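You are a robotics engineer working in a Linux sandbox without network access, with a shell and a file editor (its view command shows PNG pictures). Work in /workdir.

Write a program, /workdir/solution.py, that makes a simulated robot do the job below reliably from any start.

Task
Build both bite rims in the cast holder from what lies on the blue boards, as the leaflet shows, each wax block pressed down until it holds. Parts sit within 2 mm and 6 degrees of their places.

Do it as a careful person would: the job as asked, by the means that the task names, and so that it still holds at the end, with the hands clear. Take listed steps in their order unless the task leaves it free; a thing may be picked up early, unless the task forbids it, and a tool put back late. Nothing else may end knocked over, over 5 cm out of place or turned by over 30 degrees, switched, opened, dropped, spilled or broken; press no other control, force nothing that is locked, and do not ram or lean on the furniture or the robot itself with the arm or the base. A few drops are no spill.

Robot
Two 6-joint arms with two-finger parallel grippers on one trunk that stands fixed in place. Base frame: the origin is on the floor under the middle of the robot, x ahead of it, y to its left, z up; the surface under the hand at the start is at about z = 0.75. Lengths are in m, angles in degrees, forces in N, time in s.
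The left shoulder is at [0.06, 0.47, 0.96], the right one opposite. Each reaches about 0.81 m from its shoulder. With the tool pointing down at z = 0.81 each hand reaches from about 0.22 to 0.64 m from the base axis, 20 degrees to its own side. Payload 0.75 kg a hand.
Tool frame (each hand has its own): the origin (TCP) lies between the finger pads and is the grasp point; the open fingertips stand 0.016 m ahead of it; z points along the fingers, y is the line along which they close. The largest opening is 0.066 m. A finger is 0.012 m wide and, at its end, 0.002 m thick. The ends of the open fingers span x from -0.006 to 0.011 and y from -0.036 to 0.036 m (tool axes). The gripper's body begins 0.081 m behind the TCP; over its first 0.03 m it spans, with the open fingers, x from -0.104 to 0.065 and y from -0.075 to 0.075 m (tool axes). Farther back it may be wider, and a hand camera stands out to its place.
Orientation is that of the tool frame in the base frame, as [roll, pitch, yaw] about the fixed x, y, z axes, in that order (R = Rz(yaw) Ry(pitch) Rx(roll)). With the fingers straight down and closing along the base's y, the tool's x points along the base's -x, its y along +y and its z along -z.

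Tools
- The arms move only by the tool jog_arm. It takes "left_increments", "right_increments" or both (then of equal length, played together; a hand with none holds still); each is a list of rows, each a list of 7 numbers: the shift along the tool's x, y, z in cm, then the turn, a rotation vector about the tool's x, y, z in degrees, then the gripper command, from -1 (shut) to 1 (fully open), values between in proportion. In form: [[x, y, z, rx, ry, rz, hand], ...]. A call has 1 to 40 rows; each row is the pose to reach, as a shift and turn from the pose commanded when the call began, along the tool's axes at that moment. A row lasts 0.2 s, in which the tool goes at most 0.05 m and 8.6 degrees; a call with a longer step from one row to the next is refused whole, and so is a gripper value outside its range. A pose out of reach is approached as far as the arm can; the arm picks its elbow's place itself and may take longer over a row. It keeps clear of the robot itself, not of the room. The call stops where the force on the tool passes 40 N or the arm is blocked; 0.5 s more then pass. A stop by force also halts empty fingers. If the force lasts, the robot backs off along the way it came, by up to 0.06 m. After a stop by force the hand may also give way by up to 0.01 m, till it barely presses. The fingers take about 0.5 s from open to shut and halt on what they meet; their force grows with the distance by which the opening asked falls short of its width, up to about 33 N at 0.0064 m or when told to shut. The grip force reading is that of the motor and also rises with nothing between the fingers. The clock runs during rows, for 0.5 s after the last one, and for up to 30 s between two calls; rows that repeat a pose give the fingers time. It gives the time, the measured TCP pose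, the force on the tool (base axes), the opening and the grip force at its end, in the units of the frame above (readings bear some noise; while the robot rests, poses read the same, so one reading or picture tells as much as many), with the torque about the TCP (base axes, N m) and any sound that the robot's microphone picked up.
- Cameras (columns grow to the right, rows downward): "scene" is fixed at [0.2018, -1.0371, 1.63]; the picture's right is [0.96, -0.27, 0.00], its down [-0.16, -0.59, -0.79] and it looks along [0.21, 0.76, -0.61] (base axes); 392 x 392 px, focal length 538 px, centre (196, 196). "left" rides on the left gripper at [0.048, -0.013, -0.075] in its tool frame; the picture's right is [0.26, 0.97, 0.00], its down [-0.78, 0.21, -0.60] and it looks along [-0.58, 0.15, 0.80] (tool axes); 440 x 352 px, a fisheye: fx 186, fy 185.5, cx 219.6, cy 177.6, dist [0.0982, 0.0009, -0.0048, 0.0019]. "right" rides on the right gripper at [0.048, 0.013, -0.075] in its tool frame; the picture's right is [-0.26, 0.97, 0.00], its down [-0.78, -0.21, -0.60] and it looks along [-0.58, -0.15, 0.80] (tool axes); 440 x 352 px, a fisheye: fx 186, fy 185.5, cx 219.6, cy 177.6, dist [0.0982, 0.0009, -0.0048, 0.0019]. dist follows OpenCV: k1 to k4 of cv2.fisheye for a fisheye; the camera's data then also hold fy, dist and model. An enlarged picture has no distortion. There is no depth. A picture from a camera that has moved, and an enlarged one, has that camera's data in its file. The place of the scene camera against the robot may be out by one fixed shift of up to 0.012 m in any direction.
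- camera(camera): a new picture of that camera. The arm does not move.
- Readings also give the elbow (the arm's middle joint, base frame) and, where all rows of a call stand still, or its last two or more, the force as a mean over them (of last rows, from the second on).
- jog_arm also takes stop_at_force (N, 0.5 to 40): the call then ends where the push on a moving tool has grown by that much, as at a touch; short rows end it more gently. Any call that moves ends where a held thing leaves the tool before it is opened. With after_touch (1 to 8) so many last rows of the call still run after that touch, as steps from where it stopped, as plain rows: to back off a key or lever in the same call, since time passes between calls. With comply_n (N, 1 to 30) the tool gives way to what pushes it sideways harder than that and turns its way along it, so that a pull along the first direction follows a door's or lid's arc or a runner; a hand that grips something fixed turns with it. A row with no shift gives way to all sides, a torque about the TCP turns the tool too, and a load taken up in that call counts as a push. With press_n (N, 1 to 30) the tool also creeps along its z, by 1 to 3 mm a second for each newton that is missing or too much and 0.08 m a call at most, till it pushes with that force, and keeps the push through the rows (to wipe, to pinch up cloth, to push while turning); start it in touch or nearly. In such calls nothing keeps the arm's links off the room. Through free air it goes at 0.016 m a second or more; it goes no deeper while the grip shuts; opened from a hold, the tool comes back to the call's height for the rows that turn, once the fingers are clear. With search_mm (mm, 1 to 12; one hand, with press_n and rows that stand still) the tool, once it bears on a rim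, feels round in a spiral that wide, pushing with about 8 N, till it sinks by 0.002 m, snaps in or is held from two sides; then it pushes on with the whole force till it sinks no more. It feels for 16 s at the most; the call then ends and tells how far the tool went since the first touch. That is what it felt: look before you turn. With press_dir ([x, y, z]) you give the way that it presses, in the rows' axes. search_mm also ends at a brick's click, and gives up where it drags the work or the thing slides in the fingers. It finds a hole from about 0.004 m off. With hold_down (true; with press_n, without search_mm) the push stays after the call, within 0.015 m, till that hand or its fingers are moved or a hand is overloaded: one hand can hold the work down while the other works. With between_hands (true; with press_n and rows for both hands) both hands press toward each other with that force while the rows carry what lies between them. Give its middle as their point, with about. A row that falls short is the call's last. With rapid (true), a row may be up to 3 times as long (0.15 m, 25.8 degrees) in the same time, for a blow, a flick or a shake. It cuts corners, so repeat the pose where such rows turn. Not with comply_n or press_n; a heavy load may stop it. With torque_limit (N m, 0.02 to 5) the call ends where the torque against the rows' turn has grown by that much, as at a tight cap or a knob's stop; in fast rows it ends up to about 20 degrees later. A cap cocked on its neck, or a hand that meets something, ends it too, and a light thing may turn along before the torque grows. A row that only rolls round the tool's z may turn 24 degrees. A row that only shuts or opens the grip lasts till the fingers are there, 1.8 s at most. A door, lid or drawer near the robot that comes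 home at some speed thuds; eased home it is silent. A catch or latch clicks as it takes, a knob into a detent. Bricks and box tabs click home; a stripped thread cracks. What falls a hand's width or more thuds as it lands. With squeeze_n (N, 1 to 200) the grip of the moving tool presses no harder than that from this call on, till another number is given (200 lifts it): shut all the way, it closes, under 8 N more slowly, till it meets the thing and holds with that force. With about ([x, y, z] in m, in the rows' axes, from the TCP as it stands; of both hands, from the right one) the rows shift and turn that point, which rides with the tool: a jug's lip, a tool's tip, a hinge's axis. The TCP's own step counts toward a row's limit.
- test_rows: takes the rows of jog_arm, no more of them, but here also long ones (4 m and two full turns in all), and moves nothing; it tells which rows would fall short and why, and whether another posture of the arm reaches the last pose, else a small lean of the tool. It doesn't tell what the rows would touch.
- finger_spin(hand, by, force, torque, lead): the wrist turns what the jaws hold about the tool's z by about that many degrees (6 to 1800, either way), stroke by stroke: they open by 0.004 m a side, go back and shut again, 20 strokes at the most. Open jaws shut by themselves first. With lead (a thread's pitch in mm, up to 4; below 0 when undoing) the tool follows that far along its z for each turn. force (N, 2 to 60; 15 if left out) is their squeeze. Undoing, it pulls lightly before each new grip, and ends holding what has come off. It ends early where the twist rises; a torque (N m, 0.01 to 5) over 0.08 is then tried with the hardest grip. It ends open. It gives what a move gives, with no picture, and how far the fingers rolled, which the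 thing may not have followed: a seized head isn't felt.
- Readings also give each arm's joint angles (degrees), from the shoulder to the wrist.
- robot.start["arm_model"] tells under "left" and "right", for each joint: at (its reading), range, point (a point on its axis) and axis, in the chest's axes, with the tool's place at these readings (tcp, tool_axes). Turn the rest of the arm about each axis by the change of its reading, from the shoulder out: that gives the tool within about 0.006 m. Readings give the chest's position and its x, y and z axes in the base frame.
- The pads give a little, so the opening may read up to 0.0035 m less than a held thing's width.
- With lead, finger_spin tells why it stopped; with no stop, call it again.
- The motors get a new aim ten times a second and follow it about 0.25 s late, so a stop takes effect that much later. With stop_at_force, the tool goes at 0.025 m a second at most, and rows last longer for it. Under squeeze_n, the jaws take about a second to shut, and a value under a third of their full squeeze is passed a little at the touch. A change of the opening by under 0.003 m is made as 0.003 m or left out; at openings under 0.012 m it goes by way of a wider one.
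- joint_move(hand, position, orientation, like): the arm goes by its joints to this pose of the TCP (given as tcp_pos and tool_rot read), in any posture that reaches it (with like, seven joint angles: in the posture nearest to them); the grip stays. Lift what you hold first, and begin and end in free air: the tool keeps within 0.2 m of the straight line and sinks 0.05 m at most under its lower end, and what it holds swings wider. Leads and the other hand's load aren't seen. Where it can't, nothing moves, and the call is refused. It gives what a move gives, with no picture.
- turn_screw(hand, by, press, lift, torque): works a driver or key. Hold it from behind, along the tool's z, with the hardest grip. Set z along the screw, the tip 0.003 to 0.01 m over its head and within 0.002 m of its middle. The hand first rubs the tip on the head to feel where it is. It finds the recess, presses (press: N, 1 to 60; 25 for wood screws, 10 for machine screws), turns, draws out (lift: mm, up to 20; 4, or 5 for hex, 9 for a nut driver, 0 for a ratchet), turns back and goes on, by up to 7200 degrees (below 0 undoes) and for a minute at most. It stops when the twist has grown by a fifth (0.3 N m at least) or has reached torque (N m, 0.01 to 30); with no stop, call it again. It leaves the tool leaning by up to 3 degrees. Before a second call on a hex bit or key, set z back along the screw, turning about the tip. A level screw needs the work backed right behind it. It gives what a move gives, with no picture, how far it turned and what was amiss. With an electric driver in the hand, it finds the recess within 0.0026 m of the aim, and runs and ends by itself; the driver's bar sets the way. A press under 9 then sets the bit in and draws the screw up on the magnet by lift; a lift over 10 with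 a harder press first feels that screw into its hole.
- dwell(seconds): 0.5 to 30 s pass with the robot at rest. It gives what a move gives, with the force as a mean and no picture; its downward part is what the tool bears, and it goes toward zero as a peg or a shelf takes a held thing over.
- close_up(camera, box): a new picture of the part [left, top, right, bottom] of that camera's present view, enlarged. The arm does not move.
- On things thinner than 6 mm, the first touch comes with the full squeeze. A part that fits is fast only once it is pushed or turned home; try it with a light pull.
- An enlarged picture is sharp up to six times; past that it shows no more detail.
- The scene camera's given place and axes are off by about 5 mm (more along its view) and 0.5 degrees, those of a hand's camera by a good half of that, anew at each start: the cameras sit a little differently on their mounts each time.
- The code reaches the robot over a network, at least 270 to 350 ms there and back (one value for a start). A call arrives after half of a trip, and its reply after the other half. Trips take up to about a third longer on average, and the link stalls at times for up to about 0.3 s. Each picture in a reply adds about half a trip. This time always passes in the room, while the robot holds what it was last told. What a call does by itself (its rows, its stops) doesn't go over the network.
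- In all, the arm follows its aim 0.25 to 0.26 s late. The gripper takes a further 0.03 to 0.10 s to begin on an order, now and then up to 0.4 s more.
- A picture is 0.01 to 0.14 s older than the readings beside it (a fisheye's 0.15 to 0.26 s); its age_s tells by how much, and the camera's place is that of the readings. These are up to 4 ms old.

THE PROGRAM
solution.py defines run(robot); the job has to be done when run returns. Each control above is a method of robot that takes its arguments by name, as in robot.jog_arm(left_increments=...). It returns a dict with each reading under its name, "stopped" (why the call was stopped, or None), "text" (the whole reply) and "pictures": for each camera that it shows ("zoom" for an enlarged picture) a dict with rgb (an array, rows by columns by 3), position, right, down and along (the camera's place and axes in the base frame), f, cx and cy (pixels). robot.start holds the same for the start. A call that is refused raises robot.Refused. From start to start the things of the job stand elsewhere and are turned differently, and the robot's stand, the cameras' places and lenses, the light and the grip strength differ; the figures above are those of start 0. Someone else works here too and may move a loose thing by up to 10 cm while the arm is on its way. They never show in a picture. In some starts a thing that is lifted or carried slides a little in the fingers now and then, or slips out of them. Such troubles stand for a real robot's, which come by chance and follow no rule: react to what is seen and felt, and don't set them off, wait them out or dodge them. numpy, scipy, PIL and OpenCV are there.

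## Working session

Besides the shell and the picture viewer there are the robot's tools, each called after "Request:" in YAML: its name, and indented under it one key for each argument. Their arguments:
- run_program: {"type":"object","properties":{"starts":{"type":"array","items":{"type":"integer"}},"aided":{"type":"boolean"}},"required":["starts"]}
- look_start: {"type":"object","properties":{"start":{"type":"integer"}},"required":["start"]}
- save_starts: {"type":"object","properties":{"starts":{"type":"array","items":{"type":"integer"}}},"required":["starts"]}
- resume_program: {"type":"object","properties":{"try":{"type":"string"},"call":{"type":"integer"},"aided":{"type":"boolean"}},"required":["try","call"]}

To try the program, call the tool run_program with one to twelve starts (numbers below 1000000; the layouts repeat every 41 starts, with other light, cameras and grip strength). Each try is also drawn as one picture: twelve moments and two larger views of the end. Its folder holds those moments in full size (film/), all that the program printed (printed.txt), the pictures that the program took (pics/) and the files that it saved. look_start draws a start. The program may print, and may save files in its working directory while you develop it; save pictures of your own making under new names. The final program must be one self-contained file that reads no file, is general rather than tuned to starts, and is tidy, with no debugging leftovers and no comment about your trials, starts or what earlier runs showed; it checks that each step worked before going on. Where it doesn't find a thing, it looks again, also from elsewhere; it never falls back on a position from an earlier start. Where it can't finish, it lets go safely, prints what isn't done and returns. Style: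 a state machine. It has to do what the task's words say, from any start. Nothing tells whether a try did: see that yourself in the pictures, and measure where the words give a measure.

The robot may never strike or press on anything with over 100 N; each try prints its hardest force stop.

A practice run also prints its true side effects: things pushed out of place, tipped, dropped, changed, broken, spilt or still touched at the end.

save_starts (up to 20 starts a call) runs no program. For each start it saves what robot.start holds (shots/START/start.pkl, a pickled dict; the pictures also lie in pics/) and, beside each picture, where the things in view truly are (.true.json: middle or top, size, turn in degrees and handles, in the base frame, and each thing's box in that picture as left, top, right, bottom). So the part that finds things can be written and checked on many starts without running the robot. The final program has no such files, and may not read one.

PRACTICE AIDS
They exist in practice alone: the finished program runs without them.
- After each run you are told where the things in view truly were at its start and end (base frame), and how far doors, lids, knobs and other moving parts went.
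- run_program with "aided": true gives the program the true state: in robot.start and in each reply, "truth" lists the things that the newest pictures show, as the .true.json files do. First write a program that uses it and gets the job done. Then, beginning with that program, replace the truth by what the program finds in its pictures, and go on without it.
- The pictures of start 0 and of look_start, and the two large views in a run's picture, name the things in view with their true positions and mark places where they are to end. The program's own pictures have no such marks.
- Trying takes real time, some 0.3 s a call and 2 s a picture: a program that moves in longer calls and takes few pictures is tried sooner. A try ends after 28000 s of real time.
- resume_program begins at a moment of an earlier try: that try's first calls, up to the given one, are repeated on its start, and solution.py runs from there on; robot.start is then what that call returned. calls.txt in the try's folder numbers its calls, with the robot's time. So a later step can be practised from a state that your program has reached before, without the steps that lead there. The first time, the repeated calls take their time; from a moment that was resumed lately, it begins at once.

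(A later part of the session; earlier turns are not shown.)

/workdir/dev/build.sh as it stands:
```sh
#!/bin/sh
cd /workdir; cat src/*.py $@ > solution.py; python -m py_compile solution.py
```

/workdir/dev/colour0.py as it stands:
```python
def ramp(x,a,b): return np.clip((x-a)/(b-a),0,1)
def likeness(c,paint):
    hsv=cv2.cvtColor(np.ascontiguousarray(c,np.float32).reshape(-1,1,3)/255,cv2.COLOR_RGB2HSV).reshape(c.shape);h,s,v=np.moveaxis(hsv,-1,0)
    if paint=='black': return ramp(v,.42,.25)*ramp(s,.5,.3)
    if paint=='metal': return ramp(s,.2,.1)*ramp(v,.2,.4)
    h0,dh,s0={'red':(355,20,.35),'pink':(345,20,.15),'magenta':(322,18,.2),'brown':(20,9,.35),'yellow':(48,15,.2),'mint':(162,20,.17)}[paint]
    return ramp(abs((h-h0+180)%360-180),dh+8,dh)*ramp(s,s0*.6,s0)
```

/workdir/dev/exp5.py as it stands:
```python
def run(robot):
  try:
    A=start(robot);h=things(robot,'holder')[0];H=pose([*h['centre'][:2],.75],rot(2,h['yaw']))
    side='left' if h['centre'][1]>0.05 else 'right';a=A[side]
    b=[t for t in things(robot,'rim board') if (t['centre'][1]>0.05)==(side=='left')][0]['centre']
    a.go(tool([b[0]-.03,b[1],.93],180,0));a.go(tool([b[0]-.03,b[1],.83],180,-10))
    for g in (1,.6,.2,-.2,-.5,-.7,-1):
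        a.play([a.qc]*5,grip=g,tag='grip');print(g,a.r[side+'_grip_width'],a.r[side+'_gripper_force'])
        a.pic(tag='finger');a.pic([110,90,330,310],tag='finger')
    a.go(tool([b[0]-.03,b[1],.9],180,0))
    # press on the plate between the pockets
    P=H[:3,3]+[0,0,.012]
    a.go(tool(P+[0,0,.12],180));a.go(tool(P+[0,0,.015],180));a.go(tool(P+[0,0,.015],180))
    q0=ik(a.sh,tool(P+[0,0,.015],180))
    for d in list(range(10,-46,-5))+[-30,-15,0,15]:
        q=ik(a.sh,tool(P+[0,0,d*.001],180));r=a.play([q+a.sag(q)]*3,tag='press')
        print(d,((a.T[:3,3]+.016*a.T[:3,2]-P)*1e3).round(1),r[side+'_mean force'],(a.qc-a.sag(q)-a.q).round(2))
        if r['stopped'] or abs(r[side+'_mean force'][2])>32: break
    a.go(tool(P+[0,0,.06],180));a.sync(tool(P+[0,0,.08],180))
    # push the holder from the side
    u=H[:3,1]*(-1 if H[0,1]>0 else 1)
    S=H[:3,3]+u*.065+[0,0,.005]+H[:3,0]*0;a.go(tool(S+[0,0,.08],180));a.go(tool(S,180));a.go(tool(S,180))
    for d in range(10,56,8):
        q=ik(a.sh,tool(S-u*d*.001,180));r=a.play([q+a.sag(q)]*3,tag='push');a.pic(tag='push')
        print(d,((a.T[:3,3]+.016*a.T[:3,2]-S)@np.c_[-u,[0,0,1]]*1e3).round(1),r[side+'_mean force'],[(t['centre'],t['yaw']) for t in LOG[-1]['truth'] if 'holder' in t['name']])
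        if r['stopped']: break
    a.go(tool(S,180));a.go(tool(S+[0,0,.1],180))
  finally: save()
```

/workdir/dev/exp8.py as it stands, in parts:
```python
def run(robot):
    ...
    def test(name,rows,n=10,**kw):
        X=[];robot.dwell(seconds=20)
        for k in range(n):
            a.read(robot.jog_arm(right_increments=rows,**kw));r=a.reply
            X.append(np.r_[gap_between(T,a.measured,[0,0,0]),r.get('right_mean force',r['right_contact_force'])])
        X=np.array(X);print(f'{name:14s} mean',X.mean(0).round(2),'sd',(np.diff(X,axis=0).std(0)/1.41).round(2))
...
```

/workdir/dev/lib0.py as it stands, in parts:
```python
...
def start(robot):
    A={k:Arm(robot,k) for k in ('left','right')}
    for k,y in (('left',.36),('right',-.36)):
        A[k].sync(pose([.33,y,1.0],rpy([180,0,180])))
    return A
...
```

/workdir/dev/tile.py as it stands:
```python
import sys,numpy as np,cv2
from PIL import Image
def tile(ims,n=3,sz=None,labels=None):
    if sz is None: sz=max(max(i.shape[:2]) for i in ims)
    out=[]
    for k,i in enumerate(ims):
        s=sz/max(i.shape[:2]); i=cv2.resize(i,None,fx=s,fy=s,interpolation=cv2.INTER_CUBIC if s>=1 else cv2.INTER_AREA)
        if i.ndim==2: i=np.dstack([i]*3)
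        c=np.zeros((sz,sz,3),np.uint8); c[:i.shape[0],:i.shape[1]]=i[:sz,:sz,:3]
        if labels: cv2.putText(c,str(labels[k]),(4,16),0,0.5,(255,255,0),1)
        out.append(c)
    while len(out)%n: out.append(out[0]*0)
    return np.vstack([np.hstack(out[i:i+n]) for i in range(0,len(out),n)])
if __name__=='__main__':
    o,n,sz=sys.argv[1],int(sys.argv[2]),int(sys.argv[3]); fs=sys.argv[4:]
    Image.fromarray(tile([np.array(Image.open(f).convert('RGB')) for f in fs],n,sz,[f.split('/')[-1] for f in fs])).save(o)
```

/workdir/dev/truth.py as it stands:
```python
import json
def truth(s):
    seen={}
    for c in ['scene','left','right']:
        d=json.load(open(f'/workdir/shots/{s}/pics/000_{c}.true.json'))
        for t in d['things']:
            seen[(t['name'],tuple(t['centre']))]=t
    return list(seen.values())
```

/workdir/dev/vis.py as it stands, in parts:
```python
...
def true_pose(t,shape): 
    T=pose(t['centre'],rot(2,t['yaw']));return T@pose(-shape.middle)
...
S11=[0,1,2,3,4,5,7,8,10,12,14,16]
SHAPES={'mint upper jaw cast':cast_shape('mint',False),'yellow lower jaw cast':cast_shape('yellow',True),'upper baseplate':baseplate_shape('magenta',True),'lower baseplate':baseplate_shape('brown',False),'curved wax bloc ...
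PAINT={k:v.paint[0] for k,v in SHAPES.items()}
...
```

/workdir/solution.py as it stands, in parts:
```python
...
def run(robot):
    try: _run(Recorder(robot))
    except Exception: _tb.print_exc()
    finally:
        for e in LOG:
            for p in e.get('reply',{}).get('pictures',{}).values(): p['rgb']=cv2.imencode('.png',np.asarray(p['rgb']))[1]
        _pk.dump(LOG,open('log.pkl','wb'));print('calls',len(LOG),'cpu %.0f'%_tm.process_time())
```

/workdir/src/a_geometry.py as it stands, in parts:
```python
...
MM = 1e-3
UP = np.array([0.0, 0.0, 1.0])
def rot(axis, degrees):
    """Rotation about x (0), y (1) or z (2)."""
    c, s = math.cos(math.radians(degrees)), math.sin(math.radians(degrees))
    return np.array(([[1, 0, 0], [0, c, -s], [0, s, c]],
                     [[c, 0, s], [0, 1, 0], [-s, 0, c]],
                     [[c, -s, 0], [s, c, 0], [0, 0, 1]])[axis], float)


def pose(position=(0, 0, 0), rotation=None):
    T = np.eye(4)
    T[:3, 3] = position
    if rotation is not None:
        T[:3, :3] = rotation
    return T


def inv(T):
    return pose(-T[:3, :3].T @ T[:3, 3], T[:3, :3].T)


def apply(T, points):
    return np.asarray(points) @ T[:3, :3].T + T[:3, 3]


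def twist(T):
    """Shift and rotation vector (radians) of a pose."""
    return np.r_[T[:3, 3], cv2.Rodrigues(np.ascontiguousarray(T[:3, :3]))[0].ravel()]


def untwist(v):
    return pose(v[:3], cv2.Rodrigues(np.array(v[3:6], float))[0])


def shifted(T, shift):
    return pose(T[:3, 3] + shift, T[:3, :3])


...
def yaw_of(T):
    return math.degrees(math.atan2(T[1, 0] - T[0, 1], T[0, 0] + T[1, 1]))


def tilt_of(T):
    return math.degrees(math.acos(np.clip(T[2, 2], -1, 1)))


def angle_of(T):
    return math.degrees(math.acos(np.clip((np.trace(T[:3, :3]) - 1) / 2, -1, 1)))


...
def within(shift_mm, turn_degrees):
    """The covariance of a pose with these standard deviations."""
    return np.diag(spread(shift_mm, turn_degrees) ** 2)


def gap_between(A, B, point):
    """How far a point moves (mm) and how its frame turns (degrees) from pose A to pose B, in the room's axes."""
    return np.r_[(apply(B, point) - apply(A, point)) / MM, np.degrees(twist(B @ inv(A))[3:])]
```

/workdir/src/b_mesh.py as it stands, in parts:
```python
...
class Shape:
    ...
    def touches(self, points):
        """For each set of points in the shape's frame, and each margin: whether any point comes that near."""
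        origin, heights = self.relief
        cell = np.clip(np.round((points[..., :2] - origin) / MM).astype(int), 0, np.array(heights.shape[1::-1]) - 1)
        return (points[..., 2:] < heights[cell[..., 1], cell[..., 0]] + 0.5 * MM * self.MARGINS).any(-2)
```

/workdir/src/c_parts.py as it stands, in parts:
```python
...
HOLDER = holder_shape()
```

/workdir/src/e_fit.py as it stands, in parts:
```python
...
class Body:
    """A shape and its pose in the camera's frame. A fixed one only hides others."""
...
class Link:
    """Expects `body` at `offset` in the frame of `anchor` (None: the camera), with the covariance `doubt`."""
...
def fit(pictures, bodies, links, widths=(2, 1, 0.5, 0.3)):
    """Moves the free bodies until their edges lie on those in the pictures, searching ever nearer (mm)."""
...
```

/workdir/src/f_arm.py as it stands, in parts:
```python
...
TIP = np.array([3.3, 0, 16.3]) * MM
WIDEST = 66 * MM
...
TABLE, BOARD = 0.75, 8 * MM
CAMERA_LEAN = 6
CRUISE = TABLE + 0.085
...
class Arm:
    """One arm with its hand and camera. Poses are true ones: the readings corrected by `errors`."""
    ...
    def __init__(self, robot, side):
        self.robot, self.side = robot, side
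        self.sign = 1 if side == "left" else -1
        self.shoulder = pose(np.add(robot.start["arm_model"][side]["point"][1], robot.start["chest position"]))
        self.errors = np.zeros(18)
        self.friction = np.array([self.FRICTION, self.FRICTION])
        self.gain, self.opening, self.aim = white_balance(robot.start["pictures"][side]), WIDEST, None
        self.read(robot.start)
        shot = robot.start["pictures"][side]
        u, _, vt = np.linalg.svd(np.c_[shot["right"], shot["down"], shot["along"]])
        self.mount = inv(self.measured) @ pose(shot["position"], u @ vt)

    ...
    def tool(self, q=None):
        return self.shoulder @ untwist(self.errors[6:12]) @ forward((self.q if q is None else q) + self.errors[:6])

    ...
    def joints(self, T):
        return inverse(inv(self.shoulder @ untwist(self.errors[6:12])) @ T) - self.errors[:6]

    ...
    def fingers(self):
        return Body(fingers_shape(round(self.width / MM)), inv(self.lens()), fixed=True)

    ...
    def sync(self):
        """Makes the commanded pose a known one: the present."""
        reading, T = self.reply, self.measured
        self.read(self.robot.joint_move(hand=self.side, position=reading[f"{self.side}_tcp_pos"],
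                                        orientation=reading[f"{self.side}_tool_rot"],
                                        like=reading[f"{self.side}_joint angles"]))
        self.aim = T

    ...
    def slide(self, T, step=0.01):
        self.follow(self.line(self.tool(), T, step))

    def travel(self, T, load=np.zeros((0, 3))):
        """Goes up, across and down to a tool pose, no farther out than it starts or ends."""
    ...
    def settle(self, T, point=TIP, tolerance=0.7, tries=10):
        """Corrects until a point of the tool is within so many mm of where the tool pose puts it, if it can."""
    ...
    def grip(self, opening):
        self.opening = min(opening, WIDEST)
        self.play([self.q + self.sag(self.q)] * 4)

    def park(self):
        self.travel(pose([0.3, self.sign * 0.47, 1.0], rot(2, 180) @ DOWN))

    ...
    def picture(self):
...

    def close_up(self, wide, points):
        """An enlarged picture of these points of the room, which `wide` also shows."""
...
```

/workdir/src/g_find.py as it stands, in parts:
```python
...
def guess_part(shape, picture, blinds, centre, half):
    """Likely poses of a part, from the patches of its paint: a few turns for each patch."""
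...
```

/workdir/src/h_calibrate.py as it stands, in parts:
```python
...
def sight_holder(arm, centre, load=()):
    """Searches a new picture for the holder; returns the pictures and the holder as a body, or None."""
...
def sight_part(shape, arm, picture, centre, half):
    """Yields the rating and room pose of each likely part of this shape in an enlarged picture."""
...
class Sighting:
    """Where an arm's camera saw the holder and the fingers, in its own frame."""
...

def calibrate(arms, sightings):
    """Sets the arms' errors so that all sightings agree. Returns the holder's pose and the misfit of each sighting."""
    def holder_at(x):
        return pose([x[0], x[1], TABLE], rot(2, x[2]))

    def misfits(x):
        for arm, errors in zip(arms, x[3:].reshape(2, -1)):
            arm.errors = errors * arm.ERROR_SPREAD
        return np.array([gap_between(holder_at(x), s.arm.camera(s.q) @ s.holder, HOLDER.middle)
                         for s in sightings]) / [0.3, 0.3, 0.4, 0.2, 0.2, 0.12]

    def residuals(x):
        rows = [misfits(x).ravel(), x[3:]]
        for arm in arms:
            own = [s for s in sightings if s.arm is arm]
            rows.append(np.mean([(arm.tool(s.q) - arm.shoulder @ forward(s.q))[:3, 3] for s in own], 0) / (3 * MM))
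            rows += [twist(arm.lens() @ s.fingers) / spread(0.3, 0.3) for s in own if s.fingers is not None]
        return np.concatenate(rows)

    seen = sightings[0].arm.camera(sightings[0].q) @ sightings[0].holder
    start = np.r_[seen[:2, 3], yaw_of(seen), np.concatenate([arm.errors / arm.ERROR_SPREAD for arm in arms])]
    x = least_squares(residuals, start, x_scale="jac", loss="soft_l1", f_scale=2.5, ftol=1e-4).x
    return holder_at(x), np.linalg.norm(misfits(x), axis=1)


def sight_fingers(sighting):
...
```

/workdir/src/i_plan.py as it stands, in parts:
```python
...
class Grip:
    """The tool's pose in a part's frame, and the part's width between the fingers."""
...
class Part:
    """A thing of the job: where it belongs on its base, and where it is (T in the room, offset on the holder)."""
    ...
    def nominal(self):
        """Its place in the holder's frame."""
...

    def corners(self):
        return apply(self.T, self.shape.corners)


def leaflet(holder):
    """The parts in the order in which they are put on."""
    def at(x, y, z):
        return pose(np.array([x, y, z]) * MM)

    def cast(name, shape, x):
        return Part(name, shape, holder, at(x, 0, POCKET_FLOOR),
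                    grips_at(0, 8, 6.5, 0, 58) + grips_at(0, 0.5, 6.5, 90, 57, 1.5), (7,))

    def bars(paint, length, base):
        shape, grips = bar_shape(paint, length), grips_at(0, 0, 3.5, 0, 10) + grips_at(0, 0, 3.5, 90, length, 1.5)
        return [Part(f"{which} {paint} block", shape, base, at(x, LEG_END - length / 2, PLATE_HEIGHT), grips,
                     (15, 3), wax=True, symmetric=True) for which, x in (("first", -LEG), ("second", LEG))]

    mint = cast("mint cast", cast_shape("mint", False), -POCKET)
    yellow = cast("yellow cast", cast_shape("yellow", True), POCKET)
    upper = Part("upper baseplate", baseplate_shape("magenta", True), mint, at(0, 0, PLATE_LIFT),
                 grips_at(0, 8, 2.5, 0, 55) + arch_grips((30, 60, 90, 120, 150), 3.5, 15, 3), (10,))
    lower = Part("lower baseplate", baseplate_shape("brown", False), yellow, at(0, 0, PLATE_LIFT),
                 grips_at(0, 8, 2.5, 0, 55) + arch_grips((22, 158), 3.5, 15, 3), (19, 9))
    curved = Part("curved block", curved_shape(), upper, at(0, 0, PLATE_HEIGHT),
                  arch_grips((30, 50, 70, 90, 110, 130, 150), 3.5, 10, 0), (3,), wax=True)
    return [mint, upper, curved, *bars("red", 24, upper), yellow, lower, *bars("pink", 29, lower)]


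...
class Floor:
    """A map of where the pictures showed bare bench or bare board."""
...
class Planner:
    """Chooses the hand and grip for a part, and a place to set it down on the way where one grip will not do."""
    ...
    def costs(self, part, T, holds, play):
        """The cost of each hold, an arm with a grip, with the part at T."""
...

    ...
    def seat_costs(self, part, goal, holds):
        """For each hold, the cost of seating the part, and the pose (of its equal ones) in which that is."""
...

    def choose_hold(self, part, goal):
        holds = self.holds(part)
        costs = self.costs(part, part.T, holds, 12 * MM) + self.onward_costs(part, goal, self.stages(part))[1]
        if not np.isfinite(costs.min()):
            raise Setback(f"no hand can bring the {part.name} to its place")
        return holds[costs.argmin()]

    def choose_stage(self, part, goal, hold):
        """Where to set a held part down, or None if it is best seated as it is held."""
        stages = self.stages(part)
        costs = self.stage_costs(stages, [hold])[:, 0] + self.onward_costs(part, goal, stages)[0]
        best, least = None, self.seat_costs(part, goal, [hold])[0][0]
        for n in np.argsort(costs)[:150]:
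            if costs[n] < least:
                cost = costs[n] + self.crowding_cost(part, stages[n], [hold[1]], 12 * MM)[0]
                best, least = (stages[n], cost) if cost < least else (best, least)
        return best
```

```bash
cd /workdir && sed -i 's/^CAMERA_LEAN = 6/CAMERA_LEAN = -6/' src/f_arm.py && cat > src/j_job.py <<'E'


# ------------------------------------------------------------------ the job

HOLDER_VIEWS = ((0.21, 0, 0), (0.19, -70, 15), (0.21, -140, -12), (0.2, 140, 15), (0.19, 70, -18))
SURVEY = ((0.59, 0.08), (0.43, 0.08), (0.27, 0.08), (0.27, 0.28), (0.43, 0.28), (0.59, 0.28),
          (0.59, 0.48), (0.43, 0.48), (0.27, 0.48))
CONVINCING = {"mint": 0.3, "yellow": 0.3, "magenta": 0.3, "brown": 0.3, "red": 0.45, "pink": 0.28}


def around(point, half):
    return point + half * np.array([(1, 1, 0), (1, -1, 0), (-1, 1, 0), (-1, -1, 0)])


class Job:
    """The state machine. Each state is a method that returns the next one."""

    def __init__(self, robot):
        self.robot = robot
        self.arms = [Arm(robot, side) for side in ("left", "right")]
        self.holder = Part("cast holder", HOLDER, offset=np.eye(4))
        self.parts = leaflet(self.holder)
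        self.floor = Floor()
        self.planner = Planner(self.arms, [self.holder, *self.parts], self.floor)
        self.arm, self.part, self.grip, self.held = self.arms[0], None, None, None

    def run(self):
        state = self.prepare
        while state:
            state = state()

    # -- helpers

    def use(self, arm):
        if arm is not self.arm:
            self.arm.park()
        self.arm = arm

    def built(self):
        return [part for part in (self.holder, *self.parts) if part.offset is not None]

    def move_holder(self, T):
        for part in self.built():
            part.T = T @ part.offset

    def place_of(self, part):
        """Where a part belongs: midway between its place on its base and its place on the holder."""
        on_base = part.base.offset @ part.seat
        half = twist(inv(on_base) @ part.nominal()) * [0.5, 0.5, 0, 0, 0, 0.5]
        return self.holder.T @ on_base @ untwist(half)

    def miss(self):
        """How far the present part is from its place: the shift (mm) and turn (degrees) in the place's axes."""
        part = self.part
        errors = [gap_between(np.eye(4), inv(self.place_of(part)) @ part.T @ pose(rotation=rot(2, turn)),
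                              part.shape.middle) for turn in ((0, 180) if part.symmetric else (0,))]
        return min(errors, key=lambda error: abs(error[3:]).sum())

    def observe(self, doubt, with_holder=False, widths=(2, 1, 0.5, 0.3)):
        """Looks at the present part, expected within `doubt` of its pose, and at what is built; updates both."""
        arm, part = self.arm, self.part
        wide = arm.picture()
        eye = inv(wide.T)
        if self.held is not None:
            part.T = arm.tool() @ self.held
        pictures = [wide, arm.close_up(wide, part.corners())]
        body = Body(part.shape, eye @ part.T)
        links = [Link(None, body, body.T, doubt)]
        others = {other: Body(other.shape, eye @ other.T, fixed=not with_holder)
                  for other in self.built() if other is not part}
        if with_holder:
            pictures.append(arm.close_up(wide, apply(self.holder.T, HOLDER.corners)))
            holder = others[self.holder]
            links.append(Link(None, holder, holder.T, within([3, 3, 1], [0.5, 0.5, 2])))
            links += [Link(holder, others[other], other.offset, within(0.2, 0.3))
                      for other in others if other is not self.holder]
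        fit(pictures, [body, arm.fingers(), *others.values()], links, widths)
        self.scores = (body.score, body.seen, others[self.holder].score)
        if with_holder:
            self.move_holder(wide.T @ holder.T)
        part.T = wide.T @ body.T
        if self.held is not None:
            self.held = inv(arm.tool()) @ part.T
        return body.score

    def bring(self, T, height=0.0, tolerance=0.7):
        """Brings the held part to a height above a pose."""
        goal = shifted(T @ inv(self.held), height * UP)
        self.arm.slide(goal)
        return self.arm.settle(goal, apply(self.held, self.part.shape.middle), tolerance)

    def let_go(self):
        arm = self.arm
        self.part.T, self.held = arm.tool() @ self.held, None
        arm.grip(self.grip.width + 7 * MM)
        arm.slide(shifted(arm.tool(), 0.045 * UP))

    # -- states

    def prepare(self):
        for arm in self.arms:
            arm.sync()
            arm.park()
        return self.calibrate

    def calibrate(self):
        sightings, centre = [], np.array([0.47, 0.03, TABLE])
        for arm in self.arms:
            self.use(arm)
            for view in HOLDER_VIEWS:
                T = arm.view(centre, *view)
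                if T is not None:
                    arm.travel(T)
                    found = sight_holder(arm, centre)
                    if found:
                        (wide, _), body = found
                        sightings.append(Sighting(arm, arm.q, wide, body.T))
                        centre = np.r_[(wide.T @ body.T)[:2, 3], TABLE]
        calibrate(self.arms, sightings)
        for sighting in sightings:
            sight_fingers(sighting)
        self.holder.T, self.misfits = calibrate(self.arms, sightings)
        return self.survey

    def survey(self):
        finds = {part.shape: [] for part in self.parts}
        for arm in self.arms[::-1]:
            self.use(arm)
            for x, y in SURVEY:
                centre = np.array([x, arm.sign * y, TABLE + 0.012])
                T = arm.view(centre, 0.26)
                if T is None:
                    continue
                arm.travel(T)
                wide = arm.picture()
                overview = arm.close_up(wide, around(centre, 0.12))
                self.floor.add(overview, arm.fingers())
                for shape in finds:
                    for guesses in guess_part(shape, overview, arm.fingers(), centre, 0.125):
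                        spot = apply(guesses[0], shape.middle)
                        known = [apply(T, other.middle) for other in finds for rating, T in finds[other]
                                 if rating > 1.3 * CONVINCING[other.paint[0]]]
                        if all(np.linalg.norm((spot - point)[:2]) > 0.02 for point in known):
                            zoom = arm.close_up(wide, around(spot, 0.035))
                            finds[shape] += sight_part(shape, arm, zoom, spot, 0.03)
        self.floor.finish()
        self.finds = finds
        for part in self.parts:
            taken = [apply(other.T, other.shape.middle) for other in self.parts if other.T is not None]
            free = [(rating, T) for rating, T in finds[part.shape] if rating > CONVINCING[part.shape.paint[0]]
                    and all(np.linalg.norm((apply(T, part.shape.middle) - point)[:2]) > 0.012 for point in taken)]
            if free:
                part.T = max(free, key=lambda find: find[0])[1]
        return self.choose

    def choose(self):
        self.part = next((part for part in self.parts if part.offset is None), None)
        return self.approach if self.part else self.finish

    def approach(self):
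        part = self.part
        arm, self.grip = self.planner.choose_hold(part, self.place_of(part))
        self.use(arm)
        arm.opening = min(self.grip.width + 14 * MM, WIDEST)
        arm.travel(shifted(part.T @ self.grip.T, 0.05 * UP))
        self.observe(within(3, 4), widths=(3, 2, 1, 0.5, 0.3))
        return self.grasp

    def grasp(self):
        arm, part = self.arm, self.part
        for height, tolerance in ((0.018, 1.5), (0, 0.9)):
            goal = shifted(part.T @ self.grip.T, height * UP)
            arm.slide(goal)
            arm.settle(goal, tolerance=tolerance)
            if height:
                self.observe(within(1.5, 2))
        arm.grip(0)
        self.held = inv(arm.tool()) @ part.T
        self.observe(within(1.5, 3))
        arm.slide(shifted(arm.tool(), 0.04 * UP))
        self.observe(within(1, 3))
        return self.carry

    def carry(self):
        part, hold = self.part, (self.arm, Grip(inv(self.held), self.grip.width, self.grip.cost))
        stage = self.planner.choose_stage(part, self.place_of(part), hold)
        load = apply(self.held, part.shape.corners)
        if stage is None:
            goal = self.planner.seat_costs(part, self.place_of(part), [hold])[1][0]
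            if angle_of(inv(self.place_of(part)) @ goal) > 90:
                self.held = self.held @ pose(rotation=rot(2, 180))
            self.arm.travel(shifted(self.place_of(part) @ inv(self.held), 0.04 * UP), load)
            return self.seat
        self.arm.travel(shifted(stage @ inv(self.held), 0.02 * UP), load)
        self.bring(stage, 4 * MM, 2)
        self.arm.slide(shifted(stage @ inv(self.held), -2 * MM * UP))
        self.let_go()
        self.observe(within(2, 4))
        return self.approach

    def seat(self):
        arm, part = self.arm, self.part
        self.observe(within(1, 3), True, (3, 2, 1, 0.5, 0.3))
        for height in part.hovers:
            self.bring(self.place_of(part), height * MM)
            self.observe(within(0.4, 1), True)
        self.bring(self.place_of(part), part.hovers[-1] * MM, 0.6)
        arm.slide(shifted(self.place_of(part) @ inv(self.held), -1.5 * MM * UP), 0.004)
        self.observe(within(0.7, 2), True)
        return self.press

    def press(self):
        self.arm.press(15 if self.part.wax else 5, apply(self.held, self.part.shape.middle))
        self.observe(within(0.7, 2), True)
        self.let_go()
        return self.check

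    def check(self):
        part = self.part
        self.observe(within(1, 2), True)
        part.offset = inv(self.holder.T) @ part.T
        return self.choose

    def finish(self):
        self.arm.park()


def run(robot):
    Job(robot).run()
E
cat > dev/hook.py <<'E'

# ---- development only
import pickle as _pk, time as _tm, traceback as _tb
np.set_printoptions(precision=1,suppress=True,linewidth=200,sign=' ',floatmode='fixed')
LOG=[];TRUTH={'clock':0};NOTES=[]
TRUENAME={'mint cast':'mint upper jaw cast','yellow cast':'yellow lower jaw cast','curved block':'curved wax block','cast holder':'twin cast holder'}
class Recorder:
    def __init__(s,robot):
        s._r=robot;s.start=robot.start;s.Refused=robot.Refused;LOG.append(dict(call='start',reply=robot.start));TRUTH['last']=robot.start.get('truth')
    def __getattr__(s,name):
        def f(**kw):
            e=dict(call=name,kw=kw,cpu=_tm.process_time(),real=_tm.time());LOG.append(e)
            try: r=getattr(s._r,name)(**kw)
            except s.Refused as x: e['refused']=str(x);raise
            e['reply']=r;TRUTH['last']=r.get('truth') or TRUTH.get('last');TRUTH['clock']=r.get('clock',TRUTH['clock'])
            for l in r.get('text','').splitlines():
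                if any(k in l.lower() for k in('sound','click','thud','heard','stopped')): say('   !!',l)
            return r
        return f
_out=open('trace.txt','w')
def say(*a): print('%4d %4d'%(len(LOG)-1,TRUTH['clock']),*a,file=_out,flush=True)
def truth_of(part):
    n=TRUENAME.get(part.name) or ('straight %s wax block'%part.name.split()[1] if part.symmetric else part.name)
    c=[t for t in TRUTH.get('last') or [] if t['name']==n]
    return min(c,key=lambda t:np.linalg.norm(np.array(t['centre'])-apply(part.T,part.shape.middle))) if c else None
def versus(part):
    t=truth_of(part) if part.T is not None else None
    if not t: return ''
    P=part.corners();m=180 if part.symmetric else 360
    return 'err%s yaw%5.1f tilt %.1f/%.1f'%((apply(part.T,part.shape.middle)-t['centre'])*1e3,(yaw_of(part.T)-t['yaw']+m/2)%m-m/2,tilt_of(part.T),t['tilt'])
def _wrap(cls,name,after):
    f=getattr(cls,name)
    def g(s,*a,**k):
        n=len(LOG);r=f(s,*a,**k);after(s,r,len(LOG)-n,*a,**k);return r
    g.__name__=name;setattr(cls,name,g)
def _obs(s,r,n,doubt,with_holder=False,*a,**k):
    say('    obs',np.array(s.scores)*100,versus(s.part),*(('miss',s.miss(),'H',versus(s.holder)) if with_holder else ()),*(('held',gap_between(np.eye(4),s.held@s.grip.T,TIP)) if s.held is not None and not with_holder else ()))
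    NOTES.append(dict(n=len(LOG)-1,part=s.parts.index(s.part),T=[None if p.T is None else p.T.copy() for p in(s.holder,*s.parts)],built=[p.offset is not None for p in(s.holder,*s.parts)],side=s.arm.side,errors=s.arm.errors.copy(),held=s.held))
_wrap(Job,'observe',_obs)
_wrap(Arm,'settle',lambda s,r,n,T,point=TIP,*a,**k:say('    settle',n,'calls',gap_between(T,s.tool(),point)))
_wrap(Arm,'grip',lambda s,r,n,o:say('    grip %.1f -> %.1f'%(o*1e3,s.width*1e3),s.reply[s.side+'_gripper_force']))
_wrap(Arm,'press',lambda s,r,n,*a,**k:say('    press',a[0],s.reply.get(s.side+'_mean force')))
_wrap(Planner,'choose_hold',lambda s,r,n,part,goal:say('  hold',part.name,r[0].side,'w %.0f'%(r[1].width*1e3),'lean %.0f'%np.degrees(np.arcsin(-r[1].T[2,0])),'q',r[0].joints(part.T@r[1].T)))
_wrap(Planner,'choose_stage',lambda s,r,n,*a:say('  stage',None if r is None else (r[:3,3]*1e3,yaw_of(r))))
_wrap(Job,'calibrate',lambda s,r,n:say('calibrated',s.misfits,versus(s.holder)))
def _sv(s,r,n):
    for p in s.parts: say('  found',p.name,None if p.T is None else apply(p.T,p.shape.middle)*1e3,' '.join('%.2f@%d,%d'%(v,*apply(T,p.shape.middle)[:2]*1e3) for v,T in s.finds[p.shape]))
_wrap(Job,'survey',_sv)
for _n in('approach','grasp','carry','seat','press','check'): _wrap(Job,_n,lambda s,r,n,_n=_n:say('done',_n,s.part.name))
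_run=run
def run(robot):
    try: _run(Recorder(robot))
    except Exception: _tb.print_exc()
    finally:
        for e in LOG:
            for p in e.get('reply',{}).get('pictures',{}).values(): p['rgb']=cv2.imencode('.png',np.asarray(p['rgb']))[1]
        _pk.dump(LOG,open('log.pkl','wb'));_pk.dump(NOTES,open('notes.pkl','wb'));print('calls',len(LOG),'cpu %.0f'%_tm.process_time())
E
cat > dev/plantest.py <<'E'
from vis import *
from truth import truth
TRUENAME={'mint cast':'mint upper jaw cast','yellow cast':'yellow lower jaw cast','curved block':'curved wax block','cast holder':'twin cast holder'}
class R0:
    def __init__(s,n): s.start=pickle.load(open(f'/workdir/shots/{n}/start.pkl','rb'))
def world(s):
    j=Job(R0(s));tr=truth(s);used=[]
    for p in(j.holder,*j.parts):
        n=TRUENAME.get(p.name) or ('straight %s wax block'%p.name.split()[1] if p.symmetric else p.name)
        t=[t for t in tr if t['name']==n and t not in used][0];used.append(t);p.T=true_pose(t,p.shape)
    f=j.floor;f.weight[:]=1;f.votes[0]=(f.cells[...,0]<max(t['centre'][0] for t in tr if 'rim board' in t['name'])+.11)
    for t in tr:
        if 'rim board' in t['name']:
            m=(abs((f.cells-t['centre'][:2])@rot(2,t['yaw'])[:2,:2])<[.1,.095]).all(-1);f.votes[1][m]=1;f.votes[0][m]=0
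    for p in(j.holder,*j.parts):
        m=p.shape.touches(apply(inv(p.T),np.dstack([f.cells,np.full(f.SIZE,.74)])[...,None,:]))[...,0];f.votes[:,m]=0
    f.finish();return j
if __name__=='__main__':
  for s in map(int,sys.argv[1:]):
    j=world(s);o='';t0=time.time()
    for p in j.parts:
        o+=' |'
        try:
            for k in range(4):
                a,g=j.planner.choose_hold(p,j.place_of(p));pc=j.planner.costs(p,p.T,[(a,g)],12*MM)[0];st=j.planner.choose_stage(p,j.place_of(p),(a,g))
                o+=' %s%d:%d'%(a.side[0],g.width*1e3,round(np.degrees(np.arcsin(-g.T[2,0]))))+('(%.0f)'%pc if pc>4 else '')
                if st is None: c,G=j.planner.seat_costs(p,j.place_of(p),[(a,g)]);o+=' e%d c%.0f'%(a.joints(G[0]@g.T)[2],c[0]);break
                p.T=st
        except Setback: o+=' X'
        p.offset=p.nominal();p.T=j.holder.T@p.offset
    print(s,o,'%.0fs'%(time.time()-t0))
E
cd dev && python plantest.py 13 2 7 0 5 4
```

```text
13  | l57:0 e91 c3 | l55:-8 e94 c1 | l10:-8 e101 c0 | l10:-8 e88 c0 | l10:-8 e97 c0 | r57:-16 l57:-8 e115 c2 | r15:-40(8) e55 c14 | l10:-16 e91 c0 | r10:-32 e50 c4 4s
2  | l58:-24 e101 c1 | l55:-24 e100 c2 | l10:-8 e87 c0 | l10:-8 e94 c0 | l10:-8 e91 c0 | l58:-8 e69 c0 | l55:24 e51 c5 | r29:-8 l10:-8 e68 c0 | r10:-32 e55 c3 5s
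7  | l58:24 e93 c4 | l55:16 e94 c2 | l10:-16 e89 c2 | l10:-8 e100 c0 | l10:-8(30) e88 c0 | l58:24 e62 c4 | r55:-8 l55:-24 e62 c2 | r10:-8 l10:-8 e72 c0 | l10:-8 e55 c1 5s
0  | l57:-24(9) e44 c7 | l15:24 e58 c9 | r10:-32 e81 c2 | l10:-8 r10:-16 e74 c0 | r10:-8 e73 c0 | r57:-8 e75 c2 | r15:0 e69 c7 | r29:-24 e82 c4 | r10:-8 e64 c0 4s
5  | l58:-8 l58:-40 e52 c5 | l15:32 e49 c13 | l10:-8 l10:-32 e45 c7 | l10:-40 e47 c6 | r10:-32 l10:-32 e51 c3 | r58:8 l58:32 e66 c5 | r15:-32 l55:-24 e59 c2 | r10:-8 l10:-24 e55 c2 | r29:-24 l10:-24 e64 c1 6s
4  | l58:-16 r57:16 e63 c4 | l55:-8 r15:-8 e62 c5 | l10:-8 r10:-8 e61 c0 | l10:-8 r10:-8 e56 c0 | r10:-24 e58 c2 | r57:-32(8) e54 c5 | r55:-40(8) e37 c23 | r29:-32 e57 c5 | r29:-40 e51 c8 6s
```

```bash
cd /workdir && dev/build.sh dev/hook.py
```

```text
(no output)
```

Request:
run_program:
  starts: [13]
  aided: true

```text
start 13: the program ran to its end; ended at 855 s after 597 calls; force stops 0; side effects: rims lower plate is still touched; rims lower is still touched; picture: runs/014_start13/film.png
truly, at the start (base frame, m): twin cast holder middle [0.37, 0.173, 0.758], turned 174.0 degrees; mint upper jaw cast middle [0.435, 0.427, 0.769], turned 6.0 degrees; upper baseplate middle [0.297, 0.293, 0.763], turned 5.0 degrees; yellow lower jaw cast middle [0.467, -0.05, 0.773], turned -168.0 degrees; lower baseplate middle [0.397, -0.224, 0.761], turned -21.0 degrees; curved wax block middle [0.368, 0.546, 0.756], turned 19.0 degrees; straight red wax block middle [0.301, 0.518, 0.756], turned 88.0 degrees; straight red wax block middle [0.442, 0.063, 0.756], turned -97.0 degrees; straight pink wax block middle [0.425, 0.016, 0.756], turned 102.0 degrees; straight pink wax block middle [0.259, -0.162, 0.756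], turned -58.0 degrees; left bite rim board middle [0.367, 0.345, 0.754], turned -90.0 degrees; right bite rim board middle [0.369, -0.117, 0.754], turned -88.0 degrees; brass flame snuffer middle [0.527, 0.292, 0.756], turned -100.0 degrees; green mixing bowl middle [0.58, 0.46, 0.788], turned -90.0 degrees; plaster mixing spatula middle [0.633, 0.341, 0.755], turned -28.0 degrees; kitchen scale tare button middle [0.544, 0.575, 0.769], slid to -0.0 (shut 0.0, open 0.002)
truly, at the end (base frame, m): twin cast holder middle [0.37, 0.173, 0.758], turned 174.0 degrees; mint upper jaw cast middle [0.414, 0.168, 0.773], turned 174.0 degrees; upper baseplate middle [0.414, 0.17, 0.782], turned 174.0 degrees; yellow lower jaw cast middle [0.326, 0.178, 0.778], turned 172.0 degrees; lower baseplate middle [0.297, -0.455, 0.963], turned -102.0 degrees; curved wax block middle [0.415, 0.181, 0.793], turned 173.0 degrees; straight red wax block middle [0.376, 0.511, 0.756], turned 87.0 degrees; straight red wax block middle [0.393, 0.157, 0.793], turned -6.0 degrees; straight pink wax block middle [0.292, -0.434, 0.971], turned -103.0 degrees; straight pink wax block middle [0.284, -0.472, 0.974], turned -102.0 degrees; left bite rim board middle [0.367, 0.345, 0.754], turned -90.0 degrees; kitchen scale tare button middle [0.544, 0.575, 0.769], slid to -0.0 (shut 0.0, open 0.002); green mixing bowl middle [0.58, 0.46, 0.788], turned -90.0 degrees; mint cast with wax rim middle [0.583, -0.438, 0.766], turned -88.0 degrees; brass flame snuffer middle [0.527, 0.292, 0.756], turned -100.0 degrees; steel wax spatula middle [0.577, -0.576, 0.754], turned 94.0 degrees
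truly, parts that move: kitchen scale tare button slides from 0 (shut) to 2 (open) mm: -0 at the start, -0 to -0 on the way, -0 at the end; tooth case lid turns from 0 (shut) to 150 (open) degrees: -0 at the start, -0 to -0 on the way, -0 at the end; articulator upper arm turns from 0 (shut) to 115 (open) degrees: -0 at the start, -0 to -0 on the way, -0 at the end; second bench drawer unit drawer slides from 0 (shut) to 495 (open) mm: 0 at the start, 0 to 0 on the way, 0 at the end
calls 598 cpu 42
```

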